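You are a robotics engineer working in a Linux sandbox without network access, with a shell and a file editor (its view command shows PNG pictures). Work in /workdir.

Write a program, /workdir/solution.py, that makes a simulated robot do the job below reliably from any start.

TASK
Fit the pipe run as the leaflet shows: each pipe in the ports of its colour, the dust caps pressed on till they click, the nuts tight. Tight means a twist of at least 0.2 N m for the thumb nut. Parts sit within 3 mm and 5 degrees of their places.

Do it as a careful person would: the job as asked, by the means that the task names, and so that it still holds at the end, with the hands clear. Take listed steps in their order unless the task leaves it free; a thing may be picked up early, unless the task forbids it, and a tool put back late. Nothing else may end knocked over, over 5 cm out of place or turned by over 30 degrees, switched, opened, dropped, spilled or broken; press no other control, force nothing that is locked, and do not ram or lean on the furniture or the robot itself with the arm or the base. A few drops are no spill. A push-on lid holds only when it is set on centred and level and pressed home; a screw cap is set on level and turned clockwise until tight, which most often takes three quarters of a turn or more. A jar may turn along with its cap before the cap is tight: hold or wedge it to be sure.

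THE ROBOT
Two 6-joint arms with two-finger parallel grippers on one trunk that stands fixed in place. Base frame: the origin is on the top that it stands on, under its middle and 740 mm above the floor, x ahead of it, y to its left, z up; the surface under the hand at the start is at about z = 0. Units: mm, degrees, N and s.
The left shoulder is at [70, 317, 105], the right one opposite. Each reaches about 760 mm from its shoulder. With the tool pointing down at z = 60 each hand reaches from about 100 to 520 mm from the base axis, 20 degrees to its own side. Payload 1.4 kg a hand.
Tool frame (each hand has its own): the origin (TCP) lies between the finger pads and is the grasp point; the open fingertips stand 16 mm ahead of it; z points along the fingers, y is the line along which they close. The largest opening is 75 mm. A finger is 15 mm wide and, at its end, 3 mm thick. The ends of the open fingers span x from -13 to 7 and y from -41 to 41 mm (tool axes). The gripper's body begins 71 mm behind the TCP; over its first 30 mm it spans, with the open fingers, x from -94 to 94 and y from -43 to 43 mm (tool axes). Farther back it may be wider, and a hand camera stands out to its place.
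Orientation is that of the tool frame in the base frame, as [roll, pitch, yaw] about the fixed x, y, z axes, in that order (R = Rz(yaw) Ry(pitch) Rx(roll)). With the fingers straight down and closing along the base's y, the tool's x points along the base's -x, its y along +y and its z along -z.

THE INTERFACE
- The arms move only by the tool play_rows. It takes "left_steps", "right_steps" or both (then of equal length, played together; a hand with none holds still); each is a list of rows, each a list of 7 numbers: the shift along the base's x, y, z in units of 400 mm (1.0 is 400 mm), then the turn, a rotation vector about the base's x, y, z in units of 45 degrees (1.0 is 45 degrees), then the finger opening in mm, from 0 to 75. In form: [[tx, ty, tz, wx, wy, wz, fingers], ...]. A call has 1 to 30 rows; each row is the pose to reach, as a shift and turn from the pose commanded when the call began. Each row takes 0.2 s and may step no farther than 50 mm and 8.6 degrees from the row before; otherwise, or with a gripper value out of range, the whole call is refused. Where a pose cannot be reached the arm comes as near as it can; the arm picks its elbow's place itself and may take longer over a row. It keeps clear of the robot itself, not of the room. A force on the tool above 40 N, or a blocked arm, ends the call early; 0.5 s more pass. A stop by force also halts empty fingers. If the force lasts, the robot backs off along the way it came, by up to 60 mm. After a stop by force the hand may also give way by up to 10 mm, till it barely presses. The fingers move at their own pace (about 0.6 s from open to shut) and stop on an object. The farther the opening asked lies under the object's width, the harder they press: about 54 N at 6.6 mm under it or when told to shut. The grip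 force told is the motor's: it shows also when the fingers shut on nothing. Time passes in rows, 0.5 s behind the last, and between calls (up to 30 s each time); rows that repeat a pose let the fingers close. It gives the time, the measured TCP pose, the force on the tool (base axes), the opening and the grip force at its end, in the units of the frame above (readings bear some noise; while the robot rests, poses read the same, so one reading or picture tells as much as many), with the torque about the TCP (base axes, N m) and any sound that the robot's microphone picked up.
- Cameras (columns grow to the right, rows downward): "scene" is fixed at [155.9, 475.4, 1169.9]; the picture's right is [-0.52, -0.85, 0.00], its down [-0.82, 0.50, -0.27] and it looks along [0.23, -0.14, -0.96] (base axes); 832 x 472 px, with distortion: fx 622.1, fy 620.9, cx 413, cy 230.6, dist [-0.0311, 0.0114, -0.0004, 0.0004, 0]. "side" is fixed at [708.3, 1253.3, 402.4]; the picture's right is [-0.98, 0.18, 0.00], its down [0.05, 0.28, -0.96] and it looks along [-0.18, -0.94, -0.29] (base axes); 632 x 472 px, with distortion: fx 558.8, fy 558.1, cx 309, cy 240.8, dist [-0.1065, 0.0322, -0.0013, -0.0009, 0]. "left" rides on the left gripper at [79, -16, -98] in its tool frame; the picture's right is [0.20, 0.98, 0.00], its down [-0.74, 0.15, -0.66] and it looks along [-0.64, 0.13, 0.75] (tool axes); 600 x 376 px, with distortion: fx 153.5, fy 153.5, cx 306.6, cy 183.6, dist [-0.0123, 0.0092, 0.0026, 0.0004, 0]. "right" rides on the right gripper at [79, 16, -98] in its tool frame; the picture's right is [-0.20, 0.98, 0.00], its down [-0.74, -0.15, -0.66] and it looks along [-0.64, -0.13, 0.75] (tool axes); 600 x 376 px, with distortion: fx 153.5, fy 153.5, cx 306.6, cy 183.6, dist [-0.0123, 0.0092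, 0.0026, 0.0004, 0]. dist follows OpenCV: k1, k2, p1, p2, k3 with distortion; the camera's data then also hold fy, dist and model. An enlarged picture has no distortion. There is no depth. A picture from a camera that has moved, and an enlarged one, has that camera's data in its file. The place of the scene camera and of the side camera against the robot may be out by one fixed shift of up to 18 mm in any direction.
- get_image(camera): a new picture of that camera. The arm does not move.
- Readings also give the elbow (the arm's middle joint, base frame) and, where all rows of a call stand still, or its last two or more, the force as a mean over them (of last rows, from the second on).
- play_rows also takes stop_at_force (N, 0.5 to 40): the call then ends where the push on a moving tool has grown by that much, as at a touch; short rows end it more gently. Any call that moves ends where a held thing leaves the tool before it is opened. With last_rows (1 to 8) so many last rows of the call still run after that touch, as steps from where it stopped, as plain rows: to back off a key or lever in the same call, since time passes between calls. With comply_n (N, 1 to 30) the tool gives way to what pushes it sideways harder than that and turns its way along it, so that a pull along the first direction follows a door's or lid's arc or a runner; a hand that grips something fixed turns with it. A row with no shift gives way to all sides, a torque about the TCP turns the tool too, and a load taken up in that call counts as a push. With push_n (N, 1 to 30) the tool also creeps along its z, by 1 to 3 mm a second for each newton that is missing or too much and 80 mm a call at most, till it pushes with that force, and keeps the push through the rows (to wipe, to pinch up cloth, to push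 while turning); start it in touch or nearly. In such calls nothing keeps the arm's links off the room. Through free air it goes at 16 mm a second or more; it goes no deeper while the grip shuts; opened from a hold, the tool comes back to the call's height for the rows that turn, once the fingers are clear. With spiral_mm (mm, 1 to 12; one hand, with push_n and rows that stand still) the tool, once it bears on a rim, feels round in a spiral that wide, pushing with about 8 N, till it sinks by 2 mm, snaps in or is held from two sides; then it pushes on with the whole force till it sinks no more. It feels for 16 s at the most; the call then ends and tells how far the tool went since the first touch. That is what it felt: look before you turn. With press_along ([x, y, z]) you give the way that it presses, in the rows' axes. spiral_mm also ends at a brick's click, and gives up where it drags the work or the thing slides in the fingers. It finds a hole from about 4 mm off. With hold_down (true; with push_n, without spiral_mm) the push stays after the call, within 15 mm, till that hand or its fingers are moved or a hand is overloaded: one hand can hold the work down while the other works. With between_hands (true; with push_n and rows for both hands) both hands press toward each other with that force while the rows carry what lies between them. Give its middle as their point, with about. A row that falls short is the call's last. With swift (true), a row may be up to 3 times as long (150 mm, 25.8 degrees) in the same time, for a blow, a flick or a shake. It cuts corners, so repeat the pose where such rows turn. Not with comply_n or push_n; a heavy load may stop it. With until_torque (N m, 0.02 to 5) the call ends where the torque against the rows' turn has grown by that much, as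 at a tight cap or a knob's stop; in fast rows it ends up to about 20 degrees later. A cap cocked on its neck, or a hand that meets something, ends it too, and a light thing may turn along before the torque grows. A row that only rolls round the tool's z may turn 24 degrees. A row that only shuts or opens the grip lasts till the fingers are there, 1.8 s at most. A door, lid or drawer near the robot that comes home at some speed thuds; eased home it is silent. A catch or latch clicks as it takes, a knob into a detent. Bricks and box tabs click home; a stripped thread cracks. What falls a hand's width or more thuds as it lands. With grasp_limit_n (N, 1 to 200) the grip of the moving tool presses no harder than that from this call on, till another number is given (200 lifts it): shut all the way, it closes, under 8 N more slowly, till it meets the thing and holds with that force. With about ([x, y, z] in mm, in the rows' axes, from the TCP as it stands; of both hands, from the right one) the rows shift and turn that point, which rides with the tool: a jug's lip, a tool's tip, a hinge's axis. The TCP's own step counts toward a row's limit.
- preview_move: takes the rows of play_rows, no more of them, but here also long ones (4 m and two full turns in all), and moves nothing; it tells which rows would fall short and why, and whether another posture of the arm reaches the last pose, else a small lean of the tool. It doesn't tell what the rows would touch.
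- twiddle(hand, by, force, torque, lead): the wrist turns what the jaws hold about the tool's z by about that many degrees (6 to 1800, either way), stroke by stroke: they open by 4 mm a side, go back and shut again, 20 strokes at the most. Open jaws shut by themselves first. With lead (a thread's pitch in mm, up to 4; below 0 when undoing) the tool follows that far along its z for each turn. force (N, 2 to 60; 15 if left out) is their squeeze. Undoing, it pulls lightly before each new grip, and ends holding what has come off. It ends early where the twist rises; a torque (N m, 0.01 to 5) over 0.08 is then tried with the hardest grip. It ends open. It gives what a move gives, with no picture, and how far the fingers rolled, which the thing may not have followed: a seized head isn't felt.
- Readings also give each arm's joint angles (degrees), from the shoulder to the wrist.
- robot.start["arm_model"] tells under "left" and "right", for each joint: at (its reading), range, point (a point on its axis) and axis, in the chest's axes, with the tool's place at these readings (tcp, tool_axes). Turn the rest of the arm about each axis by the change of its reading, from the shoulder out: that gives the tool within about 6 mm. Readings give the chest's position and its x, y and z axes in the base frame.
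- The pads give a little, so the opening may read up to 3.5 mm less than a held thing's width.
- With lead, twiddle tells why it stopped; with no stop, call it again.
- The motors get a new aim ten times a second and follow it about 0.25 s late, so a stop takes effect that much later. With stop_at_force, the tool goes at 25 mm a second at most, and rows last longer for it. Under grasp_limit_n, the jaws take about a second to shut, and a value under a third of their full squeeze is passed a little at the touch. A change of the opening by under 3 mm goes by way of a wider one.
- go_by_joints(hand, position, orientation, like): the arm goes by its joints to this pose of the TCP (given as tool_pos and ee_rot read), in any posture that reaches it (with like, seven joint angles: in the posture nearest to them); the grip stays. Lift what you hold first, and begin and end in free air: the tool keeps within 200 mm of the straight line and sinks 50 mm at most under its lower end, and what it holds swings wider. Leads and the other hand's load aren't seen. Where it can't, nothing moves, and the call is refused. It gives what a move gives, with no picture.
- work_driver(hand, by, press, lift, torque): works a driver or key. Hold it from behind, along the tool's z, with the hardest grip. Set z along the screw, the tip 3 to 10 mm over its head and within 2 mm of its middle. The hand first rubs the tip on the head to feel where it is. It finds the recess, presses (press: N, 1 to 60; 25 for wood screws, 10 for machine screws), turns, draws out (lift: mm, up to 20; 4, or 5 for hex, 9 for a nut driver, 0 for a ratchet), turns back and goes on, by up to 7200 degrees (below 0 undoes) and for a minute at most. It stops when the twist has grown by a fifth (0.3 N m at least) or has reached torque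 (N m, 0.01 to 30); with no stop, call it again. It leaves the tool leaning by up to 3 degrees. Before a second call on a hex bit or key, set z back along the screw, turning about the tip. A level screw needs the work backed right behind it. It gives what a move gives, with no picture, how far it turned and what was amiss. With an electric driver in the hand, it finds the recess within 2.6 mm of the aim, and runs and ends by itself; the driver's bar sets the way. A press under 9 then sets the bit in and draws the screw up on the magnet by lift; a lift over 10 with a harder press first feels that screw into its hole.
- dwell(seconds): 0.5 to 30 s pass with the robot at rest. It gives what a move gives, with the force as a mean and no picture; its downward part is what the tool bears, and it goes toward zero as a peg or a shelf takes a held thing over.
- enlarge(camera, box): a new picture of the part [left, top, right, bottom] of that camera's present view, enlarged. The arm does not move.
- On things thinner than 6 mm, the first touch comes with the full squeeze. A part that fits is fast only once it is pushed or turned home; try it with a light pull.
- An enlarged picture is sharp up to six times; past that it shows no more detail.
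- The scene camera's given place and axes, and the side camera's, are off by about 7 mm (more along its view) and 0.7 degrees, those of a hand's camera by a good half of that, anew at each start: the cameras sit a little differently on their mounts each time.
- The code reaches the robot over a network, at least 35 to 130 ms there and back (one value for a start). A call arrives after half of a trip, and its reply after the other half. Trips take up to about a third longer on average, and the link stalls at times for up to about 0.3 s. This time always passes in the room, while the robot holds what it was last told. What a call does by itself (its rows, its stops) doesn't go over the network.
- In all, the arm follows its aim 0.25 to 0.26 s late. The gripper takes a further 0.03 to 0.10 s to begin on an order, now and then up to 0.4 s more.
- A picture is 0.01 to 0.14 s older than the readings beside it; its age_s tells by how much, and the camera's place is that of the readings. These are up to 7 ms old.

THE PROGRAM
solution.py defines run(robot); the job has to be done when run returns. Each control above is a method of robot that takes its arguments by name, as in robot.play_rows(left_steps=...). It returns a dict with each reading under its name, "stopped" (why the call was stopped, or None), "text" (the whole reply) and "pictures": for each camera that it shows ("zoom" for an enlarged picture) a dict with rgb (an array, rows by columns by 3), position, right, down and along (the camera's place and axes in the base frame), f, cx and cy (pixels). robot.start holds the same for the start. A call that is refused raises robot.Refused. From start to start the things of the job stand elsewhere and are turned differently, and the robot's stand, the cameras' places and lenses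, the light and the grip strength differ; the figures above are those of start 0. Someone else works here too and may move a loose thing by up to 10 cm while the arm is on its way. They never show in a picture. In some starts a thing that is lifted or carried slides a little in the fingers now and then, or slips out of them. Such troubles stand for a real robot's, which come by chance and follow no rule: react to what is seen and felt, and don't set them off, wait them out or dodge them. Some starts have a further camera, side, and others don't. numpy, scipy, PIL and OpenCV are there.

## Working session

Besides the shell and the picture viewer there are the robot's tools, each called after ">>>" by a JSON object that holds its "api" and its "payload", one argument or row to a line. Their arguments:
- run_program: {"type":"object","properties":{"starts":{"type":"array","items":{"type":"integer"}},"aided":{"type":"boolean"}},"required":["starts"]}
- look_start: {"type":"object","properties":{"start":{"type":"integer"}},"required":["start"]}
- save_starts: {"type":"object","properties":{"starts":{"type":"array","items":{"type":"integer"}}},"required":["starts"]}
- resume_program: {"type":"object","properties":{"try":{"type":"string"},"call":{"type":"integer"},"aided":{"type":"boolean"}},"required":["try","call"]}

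Start 0 reads:
t: 0.0
left_tool_pos: [198.8, 625.9, 113.4]
left_ee_rot: [179.7, -0.2, -179.3]
left_force: [0.4, 0.7, -0.4]
left_moment: [0.0, -0.01, 0.05]
left_grip_width: 75.0
left_grasp_force: 0.0
left_joint angles: [-60.6, 22.6, 0.0, 80.1, 77.2, 90.3, -60.0]
left_elbow: [121.6, 404.6, 348.8]
right_tool_pos: [299.2, -242.6, 126.4]
right_ee_rot: [179.3, -0.4, -179.9]
right_force: [1.6, -0.7, -0.4]
right_moment: [0.02, -0.04, 0.05]
right_grip_width: 75.0
right_grasp_force: 0.1
right_joint angles: [11.0, 3.9, 0.0, 100.3, 76.0, 89.3, 10.9]
right_elbow: [98.1, -293.3, 367.0]
chest position: [0.0, 0.1, 105.1]
chest axes: [[1.0, 0.0, 0.0], [0.0, 1.0, 0.0], [0.0, 0.0, 1.0]]
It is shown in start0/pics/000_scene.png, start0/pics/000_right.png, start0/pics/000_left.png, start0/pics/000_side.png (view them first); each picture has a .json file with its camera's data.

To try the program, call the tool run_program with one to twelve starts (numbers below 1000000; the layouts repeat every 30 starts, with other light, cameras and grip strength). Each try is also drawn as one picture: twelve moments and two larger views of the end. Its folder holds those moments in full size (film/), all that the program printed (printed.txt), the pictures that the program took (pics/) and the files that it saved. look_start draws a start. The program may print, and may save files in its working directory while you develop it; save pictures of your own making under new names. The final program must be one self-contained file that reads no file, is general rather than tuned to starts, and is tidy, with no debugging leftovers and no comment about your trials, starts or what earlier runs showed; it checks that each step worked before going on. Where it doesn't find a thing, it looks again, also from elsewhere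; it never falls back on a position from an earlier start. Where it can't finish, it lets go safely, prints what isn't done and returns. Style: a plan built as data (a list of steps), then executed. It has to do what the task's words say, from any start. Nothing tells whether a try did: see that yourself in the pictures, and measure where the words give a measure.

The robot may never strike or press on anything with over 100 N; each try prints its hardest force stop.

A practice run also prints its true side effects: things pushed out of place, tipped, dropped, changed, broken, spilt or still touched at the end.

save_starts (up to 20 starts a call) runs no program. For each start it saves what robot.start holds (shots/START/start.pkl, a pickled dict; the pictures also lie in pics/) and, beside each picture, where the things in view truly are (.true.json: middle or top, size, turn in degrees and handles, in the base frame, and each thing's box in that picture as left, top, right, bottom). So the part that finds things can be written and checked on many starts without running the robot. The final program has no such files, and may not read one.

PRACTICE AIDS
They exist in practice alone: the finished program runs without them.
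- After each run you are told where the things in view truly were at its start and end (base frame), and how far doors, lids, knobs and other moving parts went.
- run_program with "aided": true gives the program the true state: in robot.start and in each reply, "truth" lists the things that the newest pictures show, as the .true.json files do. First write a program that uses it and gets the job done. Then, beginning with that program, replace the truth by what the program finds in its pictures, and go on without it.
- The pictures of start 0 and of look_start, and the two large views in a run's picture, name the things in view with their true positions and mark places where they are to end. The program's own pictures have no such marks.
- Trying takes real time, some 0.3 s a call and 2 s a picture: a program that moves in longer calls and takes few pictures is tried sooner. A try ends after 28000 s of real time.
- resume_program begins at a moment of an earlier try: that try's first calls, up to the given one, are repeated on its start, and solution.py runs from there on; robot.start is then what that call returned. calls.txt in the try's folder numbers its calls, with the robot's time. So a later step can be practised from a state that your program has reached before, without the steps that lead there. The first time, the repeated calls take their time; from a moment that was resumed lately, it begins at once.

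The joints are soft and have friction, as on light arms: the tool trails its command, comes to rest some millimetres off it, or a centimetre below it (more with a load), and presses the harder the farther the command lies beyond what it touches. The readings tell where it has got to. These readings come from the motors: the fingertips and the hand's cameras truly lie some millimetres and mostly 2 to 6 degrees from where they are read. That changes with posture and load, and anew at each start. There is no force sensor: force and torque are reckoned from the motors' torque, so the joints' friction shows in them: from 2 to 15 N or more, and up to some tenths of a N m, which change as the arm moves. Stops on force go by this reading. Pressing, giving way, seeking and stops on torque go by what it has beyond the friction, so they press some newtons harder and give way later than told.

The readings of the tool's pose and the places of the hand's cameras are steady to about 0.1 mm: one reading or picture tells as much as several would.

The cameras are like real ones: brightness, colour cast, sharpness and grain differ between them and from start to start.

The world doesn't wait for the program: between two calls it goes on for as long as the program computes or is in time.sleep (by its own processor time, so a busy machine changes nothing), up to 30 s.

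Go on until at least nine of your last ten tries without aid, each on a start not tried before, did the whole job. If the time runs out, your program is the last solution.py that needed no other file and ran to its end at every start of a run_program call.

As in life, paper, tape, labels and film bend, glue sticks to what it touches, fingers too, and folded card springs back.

```bash
cd /workdir; ls -laR . | head -50; cat start0/pics/*.json; nproc; free -g; python3 -V
```

```text
.:
total 16
drwxr-xr-x  4 agent agent 4096 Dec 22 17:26 .
drwxr-xr-x 22 root  root  4096 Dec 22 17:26 ..
drwxr-xr-x  2 agent agent 4096 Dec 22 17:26 pics
drwxr-xr-x  3 agent agent 4096 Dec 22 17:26 start0

./pics:
total 8
drwxr-xr-x 2 agent agent 4096 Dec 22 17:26 .
drwxr-xr-x 4 agent agent 4096 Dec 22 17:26 ..

./start0:
total 12
drwxr-xr-x 3 agent agent 4096 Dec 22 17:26 .
drwxr-xr-x 4 agent agent 4096 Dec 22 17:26 ..
drwxr-xr-x 2 agent agent 4096 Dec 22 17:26 pics

./start0/pics:
total 1528
drwxr-xr-x 2 agent agent   4096 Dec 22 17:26 .
drwxr-xr-x 3 agent agent   4096 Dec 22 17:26 ..
-rw-r--r-- 1 agent agent    272 Jan  1  1970 000_left.json
-rw-r--r-- 1 agent agent 300290 Jan  1  1970 000_left.png
-rw-r--r-- 1 agent agent    275 Jan  1  1970 000_right.json
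-rw-r--r-- 1 agent agent 289532 Jan  1  1970 000_right.png
-rw-r--r-- 1 agent agent    273 Jan  1  1970 000_scene.json
-rw-r--r-- 1 agent agent 535945 Jan  1  1970 000_scene.png
-rw-r--r-- 1 agent agent    275 Jan  1  1970 000_side.json
-rw-r--r-- 1 agent agent 408700 Jan  1  1970 000_side.png
{"position": [120.2, 608.7, 212.1], "right": [-0.2144, 0.9767, 0.0067], "down": [0.7393, 0.1577, 0.6546], "along": [0.6383, 0.1453, -0.756], "f": 153.5, "cx": 306.6, "cy": 183.6, "fy": 153.5, "dist": [-0.0123, 0.0092, 0.0026, 0.0004, 0], "model": "radial", "age_s": 0.022}{"position": [221.6, -228.0, 225.5], "right": [0.2006, 0.9796, 0.0111], "down": [0.7439, -0.1597, 0.6489], "along": [0.6374, -0.1219, -0.7608], "f": 153.5, "cx": 306.6, "cy": 183.6, "fy": 153.5, "dist": [-0.0123, 0.0092, 0.0026, 0.0004, 0], "model": "radial", "age_s": 0.044}{"position": [155.9, 475.4, 1169.9], "right": [-0.52, -0.8542, 0.0], "down": [-0.8221, 0.5004, -0.2716], "along": [0.232, -0.1412, -0.9624], "f": 622.1, "cx": 413.0, "cy": 230.6, "fy": 620.9, "dist": [-0.0311, 0.0114, -0.0004, 0.0004, 0], "model": "radial", "age_s": 0.088}{"position": [708.3, 1253.3, 402.4], "right": [-0.9831, 0.183, 0.0], "down": [0.0522, 0.2804, -0.9584], "along": [-0.1754, -0.9423, -0.2853], "f": 558.8, "cx": 309.0, "cy": 240.8, "fy": 558.1, "dist": [-0.1065, 0.0322, -0.0013, -0.0009, 0], "model": "radial", "age_s": 0.065}2
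               total        used        free      shared  buff/cache   available
Mem:               3           0           3           0           0           3
Swap:              0           0           0
Python 3.13.15
```

View /workdir/start0/pics/000_scene.png

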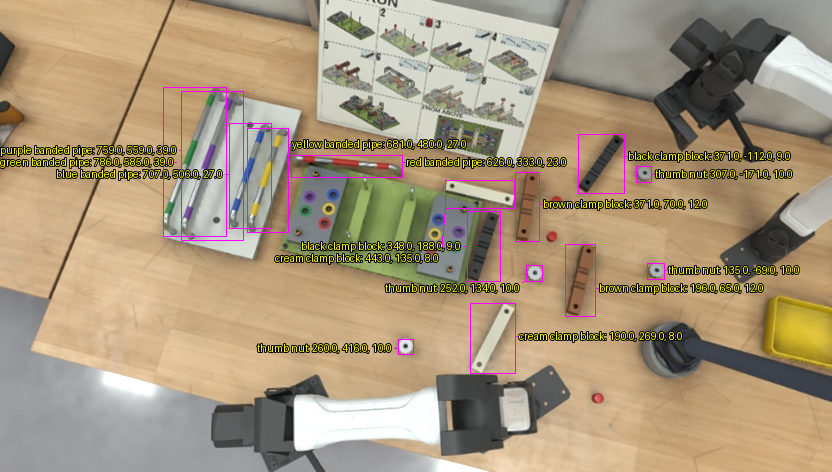

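View /workdir/start0/pics/000_right.png

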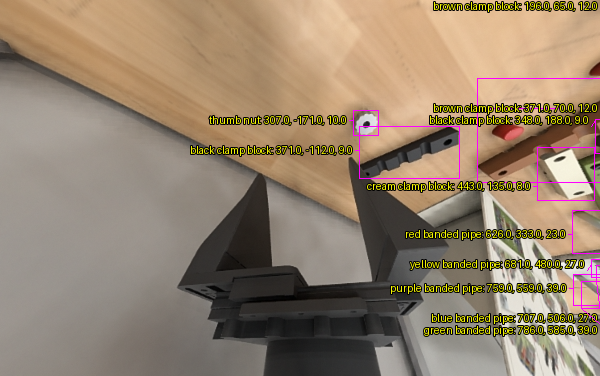

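View /workdir/start0/pics/000_left.png

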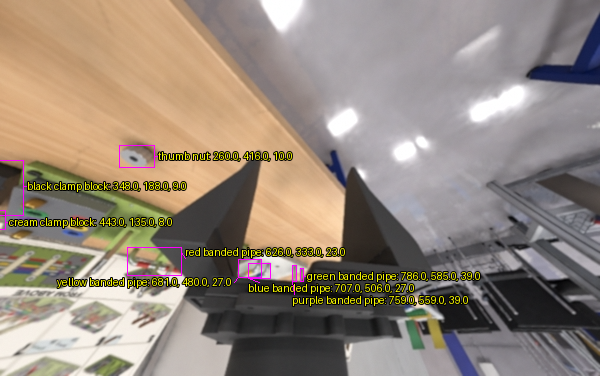

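View /workdir/start0/pics/000_side.png

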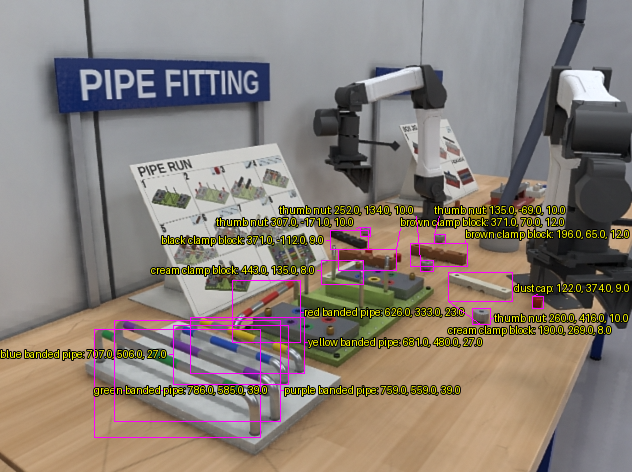

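>>> {"api": "save_starts", "payload": {
  "starts": [0,1,2,3,4,5,6,7,8,9,10,11,12,13,14,15,16,17,18,19]
}}

```text
shots/0: start.pkl, pics/000_scene.true.json, pics/000_right.true.json, pics/000_left.true.json, pics/000_side.true.json
shots/1: start.pkl, pics/000_scene.true.json, pics/000_right.true.json, pics/000_left.true.json, pics/000_side.true.json
shots/2: start.pkl, pics/000_scene.true.json, pics/000_right.true.json, pics/000_left.true.json, pics/000_side.true.json
shots/3: start.pkl, pics/000_scene.true.json, pics/000_right.true.json, pics/000_left.true.json, pics/000_side.true.json
shots/4: start.pkl, pics/000_scene.true.json, pics/000_right.true.json, pics/000_left.true.json, pics/000_side.true.json
shots/5: start.pkl, pics/000_scene.true.json, pics/000_right.true.json, pics/000_left.true.json, pics/000_side.true.json
shots/6: start.pkl, pics/000_scene.true.json, pics/000_right.true.json, pics/000_left.true.json, pics/000_side.true.json
shots/7: start.pkl, pics/000_scene.true.json, pics/000_right.true.json, pics/000_left.true.json, pics/000_side.true.json
shots/8: start.pkl, pics/000_scene.true.json, pics/000_right.true.json, pics/000_left.true.json, pics/000_side.true.json
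shots/9: start.pkl, pics/000_scene.true.json, pics/000_right.true.json, pics/000_left.true.json, pics/000_side.true.json
shots/10: start.pkl, pics/000_scene.true.json, pics/000_right.true.json, pics/000_left.true.json, pics/000_side.true.json
shots/11: start.pkl, pics/000_scene.true.json, pics/000_right.true.json, pics/000_left.true.json, pics/000_side.true.json
shots/12: start.pkl, pics/000_scene.true.json, pics/000_right.true.json, pics/000_left.true.json, pics/000_side.true.json
shots/13: start.pkl, pics/000_scene.true.json, pics/000_right.true.json, pics/000_left.true.json, pics/000_side.true.json
shots/14: start.pkl, pics/000_scene.true.json, pics/000_right.true.json, pics/000_left.true.json, pics/000_side.true.json
shots/15: start.pkl, pics/000_scene.true.json, pics/000_right.true.json, pics/000_left.true.json, pics/000_side.true.json
shots/16: start.pkl, pics/000_scene.true.json, pics/000_right.true.json, pics/000_left.true.json, pics/000_side.true.json
shots/17: start.pkl, pics/000_scene.true.json, pics/000_right.true.json, pics/000_left.true.json, pics/000_side.true.json
shots/18: start.pkl, pics/000_scene.true.json, pics/000_right.true.json, pics/000_left.true.json, pics/000_side.true.json
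shots/19: start.pkl, pics/000_scene.true.json, pics/000_right.true.json, pics/000_left.true.json, pics/000_side.true.json
```

```bash
cd /workdir; cat > solution.py <<'EOF'
import numpy as np
from PIL import Image
def run(robot):
    print(robot.start.keys())
    print(robot.start['text'])
    print(robot.start['arm_model'])
    print(robot.start.get('truth'))
    for box in ([310,0,570,170],[315,0,445,85],[430,10,560,95],[315,50,445,135],[415,70,545,165],[270,160,490,290],[150,80,320,260],[440,160,620,330]):
        r=robot.enlarge(camera='scene',box=box)
        print(r['text'])
        print({k:v for k,v in r['pictures']['zoom'].items() if k!='rgb'}, r['pictures']['zoom']['rgb'].shape)
    for box in ([120,135,340,320],[290,240,440,370],[80,270,320,460]):
        r=robot.enlarge(camera='side',box=box)
    print(dir(robot))
EOF
```

```text
(no output)
```

>>> {"api": "run_program", "payload": {
  "starts": [0],
  "aided": true
}}

```text
start 0: the program ran to its end; ended at 1 s after 11 calls; force stops 0; side effects: none; picture: runs/002_start0/film.png
truly, at the start (base frame, mm): red banded pipe middle [626.0, 333.0, 23.0], turned -127.0 degrees; yellow banded pipe middle [681.0, 480.0, 27.0], turned -45.0 degrees; blue banded pipe middle [707.0, 506.0, 27.0], turned -45.0 degrees; green banded pipe middle [786.0, 585.0, 39.0], turned -45.0 degrees; purple banded pipe middle [759.0, 559.0, 39.0], turned -45.0 degrees; black clamp block middle [348.0, 188.0, 9.0], turned -140.0 degrees; black clamp block middle [371.0, -112.0, 9.0], turned -158.0 degrees; brown clamp block middle [196.0, 65.0, 12.0], turned 42.0 degrees; brown clamp block middle [371.0, 70.0, 12.0], turned -133.0 degrees; cream clamp block middle [190.0, 269.0, 8.0], turned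 30.0 degrees; cream clamp block middle [443.0, 135.0, 8.0], turned 135.0 degrees; thumb nut middle [260.0, 416.0, 10.0], turned -60.0 degrees; thumb nut middle [307.0, -171.0, 10.0], turned -145.0 degrees; thumb nut middle [135.0, -69.0, 10.0], turned 145.0 degrees; thumb nut middle [252.0, 134.0, 10.0], turned -100.0 degrees; dust cap middle [122.0, 374.0, 9.0], turned -9.0 degrees
truly, at the end (base frame, mm): red banded pipe middle [626.0, 333.0, 23.0], turned -127.0 degrees; yellow banded pipe middle [681.0, 480.0, 27.0], turned -45.0 degrees; blue banded pipe middle [707.0, 506.0, 27.0], turned -45.0 degrees; green banded pipe middle [786.0, 585.0, 39.0], turned -45.0 degrees; purple banded pipe middle [759.0, 559.0, 39.0], turned -45.0 degrees; black clamp block middle [348.0, 188.0, 9.0], turned -140.0 degrees; black clamp block middle [371.0, -112.0, 9.0], turned -158.0 degrees; brown clamp block middle [196.0, 65.0, 12.0], turned 42.0 degrees; brown clamp block middle [371.0, 70.0, 12.0], turned -133.0 degrees; cream clamp block middle [190.0, 269.0, 8.0], turned 30.0 degrees; cream clamp block middle [443.0, 135.0, 8.0], turned 135.0 degrees; thumb nut middle [260.0, 416.0, 10.0], turned -60.0 degrees; thumb nut middle [307.0, -171.0, 10.0], turned -145.0 degrees; thumb nut middle [135.0, -69.0, 10.0], turned 145.0 degrees; thumb nut middle [252.0, 134.0, 10.0], turned -100.0 degrees; dust cap middle [122.0, 374.0, 9.0], turned -9.0 degrees
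f, cx and cy of its own
{'position': array([ 155.9,  475.4, 1169.9]), 'right': array([-0.52  , -0.8542,  0.    ]), 'down': array([-0.8221,  0.5004, -0.2716]), 'along': array([ 0.232 , -0.1412, -0.9624]), 'f': 3427.3, 'cx': 598.7, 'cy': 1278.3, 'age_s': 0.037} (474, 832, 3)
5.50 times; it has an f, cx and cy of its own
{'position': array([ 155.9,  475.4, 1169.9]), 'right': array([-0.52  , -0.8542,  0.    ]), 'down': array([-0.8221,  0.5004, -0.2716]), 'along': array([ 0.232 , -0.1412, -0.9624]), 'f': 3424.0, 'cx': -37.3, 'cy': 1222.0, 'age_s': 0.044} (474, 832, 3)
5.53 times; it has an f, cx and cy of its own
{'position': array([ 155.9,  475.4, 1169.9]), 'right': array([-0.52  , -0.8542,  0.    ]), 'down': array([-0.8221,  0.5004, -0.2716]), 'along': array([ 0.232 , -0.1412, -0.9624]), 'f': 3437.3, 'cx': 599.0, 'cy': 1002.9, 'age_s': 0.047} (474, 832, 3)
4.95 times; it has an f, cx and cy of its own
{'position': array([ 155.9,  475.4, 1169.9]), 'right': array([-0.52  , -0.8542,  0.    ]), 'down': array([-0.8221,  0.5004, -0.2716]), 'along': array([ 0.232 , -0.1412, -0.9624]), 'f': 3080.7, 'cx': 83.1, 'cy': 798.9, 'age_s': 0.06} (474, 832, 3)
3.63 times; it has an f, cx and cy of its own
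{'position': array([ 155.9,  475.4, 1169.9]), 'right': array([-0.52  , -0.8542,  0.    ]), 'down': array([-0.8221,  0.5004, -0.2716]), 'along': array([ 0.232 , -0.1412, -0.9624]), 'f': 2256.4, 'cx': 536.1, 'cy': 256.9, 'age_s': 0.063} (474, 832, 3)
2.61 times; it has an f, cx and cy of its own
{'position': array([ 155.9,  475.4, 1169.9]), 'right': array([-0.52  , -0.8542,  0.    ]), 'down': array([-0.8221,  0.5004, -0.2716]), 'along': array([ 0.232 , -0.1412, -0.9624]), 'f': 1622.4, 'cx': 882.6, 'cy': 396.1, 'age_s': 0.056} (474, 832, 3)
2.77 times; it has an f, cx and cy of its own
{'position': array([ 155.9,  475.4, 1169.9]), 'right': array([-0.52  , -0.8542,  0.    ]), 'down': array([-0.8221,  0.5004, -0.2716]), 'along': array([ 0.232 , -0.1412, -0.9624]), 'f': 1722.9, 'cx': 90.8, 'cy': 196.4, 'age_s': 0.069} (474, 832, 3)
['Refused', '__class__', '__delattr__', '__dict__', '__dir__', '__doc__', '__eq__', '__firstlineno__', '__format__', '__ge__', '__getattr__', '__getattribute__', '__getstate__', '__gt__', '__hash__', '__init__', '__init_subclass__', '__le__', '__lt__', '__module__', '__ne__', '__new__', '__reduce__', '__reduce_ex__', '__repr__', '__setattr__', '__sizeof__', '__static_attributes__', '__str__', '__subclasshook__', '__weakref__', '_answer', '_n', 'start']
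```

```bash
cd /workdir; ls -R runs | head -80; cat runs/002_start0/printed.txt | cut -c1-6000; cat runs/002_start0/calls.txt; ls -R shots/0; cat shots/0/pics/000_scene.true.json
```

```text
runs:
002_start0

runs/002_start0:
calls.txt
film
film.png
pics
printed.txt
solution.py

runs/002_start0/film:
00_0s.png
01_0s.png
02_0s.png
03_0s.png
04_0s.png
05_0s.png
06_1s.png
07_1s.png
08_1s.png
09_1s.png
10_1s.png
11_1s.png

runs/002_start0/pics:
000_left.json
000_left.png
000_right.json
000_right.png
000_scene.json
000_scene.png
000_side.json
000_side.png
001_zoom.json
001_zoom.png
002_zoom.json
002_zoom.png
003_zoom.json
003_zoom.png
004_zoom.json
004_zoom.png
005_zoom.json
005_zoom.png
006_zoom.json
006_zoom.png
007_zoom.json
007_zoom.png
008_zoom.json
008_zoom.png
009_zoom.json
009_zoom.png
010_zoom.json
010_zoom.png
011_zoom.json
011_zoom.png
dict_keys(['stopped', 'text', 't', 'left_tool_pos', 'left_ee_rot', 'left_force', 'left_moment', 'left_grip_width', 'left_grasp_force', 'left_joint angles', 'left_elbow', 'right_tool_pos', 'right_ee_rot', 'right_force', 'right_moment', 'right_grip_width', 'right_grasp_force', 'right_joint angles', 'right_elbow', 'chest position', 'chest axes', 'truth', 'pictures', 'arm_model'])
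t: 0.0
left_tool_pos: [198.8, 625.9, 113.4]
left_ee_rot: [179.7, -0.2, -179.3]
left_force: [0.4, 0.7, -0.4]
left_moment: [0.0, -0.01, 0.05]
left_grip_width: 75.0
left_grasp_force: 0.0
left_joint angles: [-60.6, 22.6, 0.0, 80.1, 77.2, 90.3, -60.0]
left_elbow: [121.6, 404.6, 348.8]
right_tool_pos: [299.2, -242.6, 126.4]
right_ee_rot: [179.3, -0.4, -179.9]
right_force: [1.6, -0.7, -0.4]
right_moment: [0.02, -0.04, 0.05]
right_grip_width: 75.0
right_grasp_force: 0.1
right_joint angles: [11.0, 3.9, 0.0, 100.3, 76.0, 89.3, 10.9]
right_elbow: [98.1, -293.3, 367.0]
chest position: [0.0, 0.1, 105.1]
chest axes: [[1.0, 0.0, 0.0], [0.0, 1.0, 0.0], [0.0, 0.0, 1.0]]
{'left': {'at': [-60.61, 22.62, 0.0, 80.06, 77.17, 90.29, -59.95], 'range': [[-148.0, 173.0], [-88.0, 118.0], [0.0, 0.0], [2.0, 175.0], [-88.0, 88.0], [2.0, 178.0], [-118.0, 118.0]], 'point': [[60.0, 300.0, -40.9], [69.8, 317.4, 0.0], [69.8, 317.4, 0.0], [119.7, 405.9, 243.7], [243.5, 625.6, 248.5], [262.9, 660.2, 174.6], [243.4, 626.0, 139.2]], 'axis': [[0.0, 0.0, -1.0], [-0.8713, 0.4908, 0.0], [0.0, 0.0, 0.0], [-0.8713, 0.4908, 0.0], [-0.8713, 0.4908, 0.0], [0.4908, 0.8713, 0.0025], [0.0032, -0.0046, 1.0]], 'slides': [False, False, False, False, False, False, False], 'tcp': [199.0, 626.1, 8.3], 'tool_axes': [[-0.9999, -0.0114, 0.0031], [-0.0114, 0.9999, 0.0047], [-0.0032, 0.0046, -1.0]]}, 'right': {'at': [11.05, 3.88, 0.0, 100.32, 76.05, 89.26, 10.92], 'range': [[-148.0, 173.0], [-88.0, 118.0], [0.0, 0.0], [2.0, 175.0], [-88.0, 88.0], [2.0, 178.0], [-118.0, 118.0]], 'point': [[60.0, -300.0, -40.9], [79.6, -296.1, 0.0], [79.6, -296.1, 0.0], [97.1, -292.7, 263.4], [344.7, -244.4, 261.5], [383.2, -236.9, 187.3], [344.2, -244.1, 152.2]], 'axis': [[0.0, 0.0, 1.0], [-0.1916, 0.9815, 0.0], [0.0, 0.0, 0.0], [-0.1916, 0.9815, 0.0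], [-0.1916, 0.9815, 0.0], [-0.9815, -0.1916, 0.0043], [-0.0067, 0.0118, -0.9999]], 'slides': [False, False, False, False, False, False, False], 'tcp': [299.3, -242.6, 21.5], 'tool_axes': [[-1.0, -0.0023, 0.0066], [-0.0023, 0.9999, 0.0118], [-0.0067, 0.0118, -0.9999]]}}
[{'name': 'red banded pipe', 'centre': [626.0, 333.0, 23.0], 'size': [226.0, 12.0, 45.0], 'yaw': -127.0, 'tilt': 0, 'foot_top_z': [0.0, 45.0]}, {'name': 'yellow banded pipe', 'centre': [681.0, 480.0, 27.0], 'size': [226.0, 12.0, 45.0], 'yaw': -45.0, 'tilt': 0, 'foot_top_z': [4.0, 49.0]}, {'name': 'blue banded pipe', 'centre': [707.0, 506.0, 27.0], 'size': [226.0, 12.0, 45.0], 'yaw': -45.0, 'tilt': 0, 'foot_top_z': [4.0, 49.0]}, {'name': 'green banded pipe', 'centre': [786.0, 585.0, 39.0], 'size': [312.0, 12.0, 69.0], 'yaw': -45.0, 'tilt': 0, 'foot_top_z': [4.0, 73.0]}, {'name': 'purple banded pipe', 'centre': [759.0, 559.0, 39.0], 'size': [312.0, 12.0, 69.0], 'yaw': -45.0, 'tilt': 0, 'foot_top_z': [4.0, 73.0]}, {'name': 'black clamp block', 'centre': [348.0, 188.0, 9.0], 'size': [22.0, 136.0, 18.0], 'yaw': -140.0, 'tilt': 0, 'foot_top_z': [0.0, 18.0]}, {'name': 'black clamp block', 'centre': [371.0, -112.0, 9.0], 'size': [22.0, 136.0, 18.0], 'yaw': -158.0, 'tilt': 0, 'foot_top_z': [0.0, 18.0]}, {'name': 'brown clamp block', 'centre': [196.0, 65.0, 12.0], 'size': [22.0, 136.0, 24.0], 'yaw': 42.0, 'tilt': 0, 'foot_top_z': [0.0, 24.0]}, {'name': 'brown clamp block', 'centre': [371.0, 70.0, 12.0], 'size': [22.0, 136.0, 24.0], 'yaw': -133.0, 'tilt': 0, 'foot_top_z': [0.0, 24.0]}, {'name': 'cream clamp block', 'centre': [190.0, 269.0, 8.0], 'size': [22.0, 136.0, 16.0], 'yaw': 30.0, 'tilt': 0, 'foot_top_z': [0.0, 16.0]}, {'name': 'cream clamp block', 'centre': [443.0, 135.0, 8.0], 'size': [22.0, 136.0, 16.0], 'yaw':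 135.0, 'tilt': 0, 'foot_top_z': [0.0, 16.0]}, {'name': 'thumb nut', 'centre': [260.0, 416.0, 10.0], 'size': [27.0, 27.0, 20.0], 'yaw': -60.0, 'tilt': 0, 'foot_top_z': [0.0, 20.0]}, {'name': 'thumb nut', 'centre': [307.0, -171.0, 10.0], 'size': [27.0, 27.0, 20.0], 'yaw': -145.0, 'tilt': 0, 'foot_top_z': [0.0, 20.0]}, {'name': 'thumb nut', 'centre': [135.0, -69.0, 10.0], 'size': [27.0, 27.0, 20.0], 'yaw': 145.0, 'tilt': 0, 'foot_top_z': [0.0, 20.0]}, {'name': 'thumb nut', 'centre': [252.0, 134.0, 10.0], 'size': [27.0, 27.0, 20.0], 'yaw': -100.0, 'tilt': 0, 'foot_top_z': [0.0, 20.0]}, {'name': 'dust cap', 'centre': [122.0, 374.0, 9.0], 'size': [18.0, 18.0, 18.0], 'yaw': -9.0, 'tilt': 0, 'foot_top_z': [0.0, 18.0]}]
2.76 times; it has an f, cx and cy of its own
{'position': array([ 155.9,  475.4, 1169.9]), 'right': array([-0.52  , -0.8542,  0.    ]), 'down': array([-0.8221,  0.5004, -0.2716]), 'along': array([ 0.232 , -0.1412, -0.9624]), 'f': 1717.8, 'cx': 341.1, 'cy': 641.1, 'age_s': 0.101} (474, 832, 3)
5.51 times; it has an f, cx and cy of its own
{'position': array([ 155.9,  475.4, 1169.9]), 'right': array([-0.52  , -0.8542,  0.    ]), 'down': array([-0.8221,  0.5004, -0.2716]), 'along': array([ 0.232 , -0.1412, -0.9624]), 'f': 3427.3, 'cx': 598.7, 'cy': 1278.3, 'age_s': 0.037} (474, 832, 3)
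5.50 times; it has an f, cx and cy of its own
{'position': array([ 155.9,  475.4, 1169.9]), 'right': array([-0.52  , -0.8542,  0.    ]), 'down': array([-0.8221,  0.5004, -0.2716]), 'along': array([ 0.232 , -0.1412, -0.9624]), 'f': 3424.0, 'cx': -37.3, 'cy': 1222.0, 'age_s': 0.044} (474, 832, 3)
5.53 times; it has an f, cx and cy of its own
{'position': array([ 155.9,  475.4, 1169.9]), 'right': array([-0.52  , -0.8542,  0.    ]), 'down': array([-0.8221,  0.5004, -0.2716]), 'along': array([ 0.232 , -0.1412, -0.9624]), 'f': 3437.3, 'cx': 599.0, 'cy': 1002.9, 'age_s': 0.047} (474, 832, 3)
4.95 times; it has an f, cx and cy of its own
{'position': array([ 155.9,  475.4, 1169.9]), 'right': array([-0.52  , -0.8542,  0.    ]), 'down': array([-0.8221,  0.5004, -0.2716]), 'along': array([ 0.232 , -0.1412, -0.9624]), 'f': 3080.7, 'cx': 83.1, 'cy': 798.9, 'age_s': 0.06} (474, 832, 3)
3.63 times; it has an f, cx and cy of its own
{'position': array([ 155.9,  475.4, 1169.9]), 'right': array([-0.52  , -0.8542,  0.    ]), 'down': array([-0.8221,  0.5004, -0.2716]), 'along': array([ 0.232 , -0.1412, -0.9624]), 'f': 2256.4, 'cx': 536.1, 'cy': 256.9, 'age_s': 0.063} (474, 832, 3)
2.61 times; it has an f, cx and cy of its own
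{'position': array([ 155.9,  475.4, 1169.9]), 'right': array([-0.52  , -0.8542,  0.    ]), 'down': array([-0.8221,  0.5004, -0.2716]), 'along': array([ 0.232 , -0.1412, -0.9624]), 'f': 1622.4, 'cx': 882.6, 'cy': 396.1, 'age_s': 0.056} (474, 832, 3)
2.77 times; it has an f, cx and cy of its own
{'position': array([ 155.9,  475.4, 1169.9]), 'right': array([-0.52  , -0.8542,  0.    ]), 'down': array([-0.8221,  0.5004, -0.2716]), 'along': array([ 0.232 , -0.1412, -0.9624]), 'f': 1722.9, 'cx': 90.8, 'cy': 196.4, 'age_s': 0.069} (474, 832, 3)
['Refused', '__class__', '__delattr__', '__dict__', '__dir__', '__doc__', '__eq__', '__firstlineno__', '__format__', '__ge__', '__getattr__', '__getattribute__', '__getstate__', '__gt__', '__hash__', '__init__', '__init_subclass__', '__le__', '__lt__', '__module__', '__ne__', '__new__', '__reduce__', '__reduce_ex__', '__repr__', '__setattr__', '__sizeof__', '__static_attributes__', '__str__', '__subclasshook__', '__weakref__', '_answer', '_n', 'start']
1 0.1 s enlarge
2 0.1 s enlarge
3 0.3 s enlarge
4 0.4 s enlarge
5 0.4 s enlarge
6 0.5 s enlarge
7 0.6 s enlarge
8 0.7 s enlarge
9 0.7 s enlarge
10 0.8 s enlarge
11 0.8 s enlarge
shots/0:
pics
start.pkl

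shots/0/pics:
000_left.json
000_left.png
000_left.true.json
000_right.json
000_right.png
000_right.true.json
000_scene.json
000_scene.png
000_scene.true.json
000_side.json
000_side.png
000_side.true.json
{"time_s": 0.0, "things": [{"name": "red banded pipe", "centre": [626.0, 333.0, 23.0], "size": [226.0, 12.0, 45.0], "yaw": -127.0, "tilt": 0, "foot_top_z": [0.0, 45.0], "box": [291, 155, 402, 177]}, {"name": "yellow banded pipe", "centre": [681.0, 480.0, 27.0], "size": [226.0, 12.0, 45.0], "yaw": -45.0, "tilt": 0, "foot_top_z": [4.0, 49.0], "box": [247, 128, 288, 232]}, {"name": "blue banded pipe", "centre": [707.0, 506.0, 27.0], "size": [226.0, 12.0, 45.0], "yaw": -45.0, "tilt": 0, "foot_top_z": [4.0, 49.0], "box": [229, 123, 271, 228]}, {"name": "green banded pipe", "centre": [786.0, 585.0, 39.0], "size": [312.0, 12.0, 69.0], "yaw": -45.0, "tilt": 0, "foot_top_z": [4.0, 73.0], "box": [163, 87, 226, 236]}, {"name": "purple banded pipe", "centre": [759.0, 559.0, 39.0], "size": [312.0, 12.0, 69.0], "yaw": -45.0, "tilt": 0, "foot_top_z": [4.0, 73.0], "box": [181, 91, 243, 240]}, {"name": "black clamp block", "centre": [348.0, 188.0, 9.0], "size": [22.0, 136.0, 18.0], "yaw": -140.0, "tilt": 0, "foot_top_z": [0.0, 18.0], "box": [467, 211, 500, 281]}, {"name": "black clamp block", "centre": [371.0, -112.0, 9.0], "size": [22.0, 136.0, 18.0], "yaw": -158.0, "tilt": 0, "foot_top_z": [0.0, 18.0], "box": [578, 134, 624, 193]}, {"name": "brown clamp block", "centre": [196.0, 65.0, 12.0], "size": [22.0, 136.0, 24.0], "yaw": 42.0, "tilt": 0, "foot_top_z": [0.0, 24.0], "box": [565, 244, 595, 316]}, {"name": "brown clamp block", "centre": [371.0, 70.0, 12.0], "size": [22.0, 136.0, 24.0], "yaw": -133.0, "tilt": 0, "foot_top_z": [0.0, 24.0], "box": [515, 172, 539, 241]}, {"name": "cream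 clamp block", "centre": [190.0, 269.0, 8.0], "size": [22.0, 136.0, 16.0], "yaw": 30.0, "tilt": 0, "foot_top_z": [0.0, 16.0], "box": [470, 303, 515, 373]}, {"name": "cream clamp block", "centre": [443.0, 135.0, 8.0], "size": [22.0, 136.0, 16.0], "yaw": 135.0, "tilt": 0, "foot_top_z": [0.0, 16.0], "box": [445, 180, 514, 208]}, {"name": "thumb nut", "centre": [260.0, 416.0, 10.0], "size": [27.0, 27.0, 20.0], "yaw": -60.0, "tilt": 0, "foot_top_z": [0.0, 20.0], "box": [398, 339, 413, 354]}, {"name": "thumb nut", "centre": [307.0, -171.0, 10.0], "size": [27.0, 27.0, 20.0], "yaw": -145.0, "tilt": 0, "foot_top_z": [0.0, 20.0], "box": [636, 166, 651, 182]}, {"name": "thumb nut", "centre": [135.0, -69.0, 10.0], "size": [27.0, 27.0, 20.0], "yaw": 145.0, "tilt": 0, "foot_top_z": [0.0, 20.0], "box": [647, 263, 664, 279]}, {"name": "thumb nut", "centre": [252.0, 134.0, 10.0], "size": [27.0, 27.0, 20.0], "yaw": -100.0, "tilt": 0, "foot_top_z": [0.0, 20.0], "box": [526, 265, 542, 281]}, {"name": "dust cap", "centre": [122.0, 374.0, 9.0], "size": [18.0, 18.0, 18.0], "yaw": -9.0, "tilt": 0, "foot_top_z": [0.0, 18.0]}]}
```

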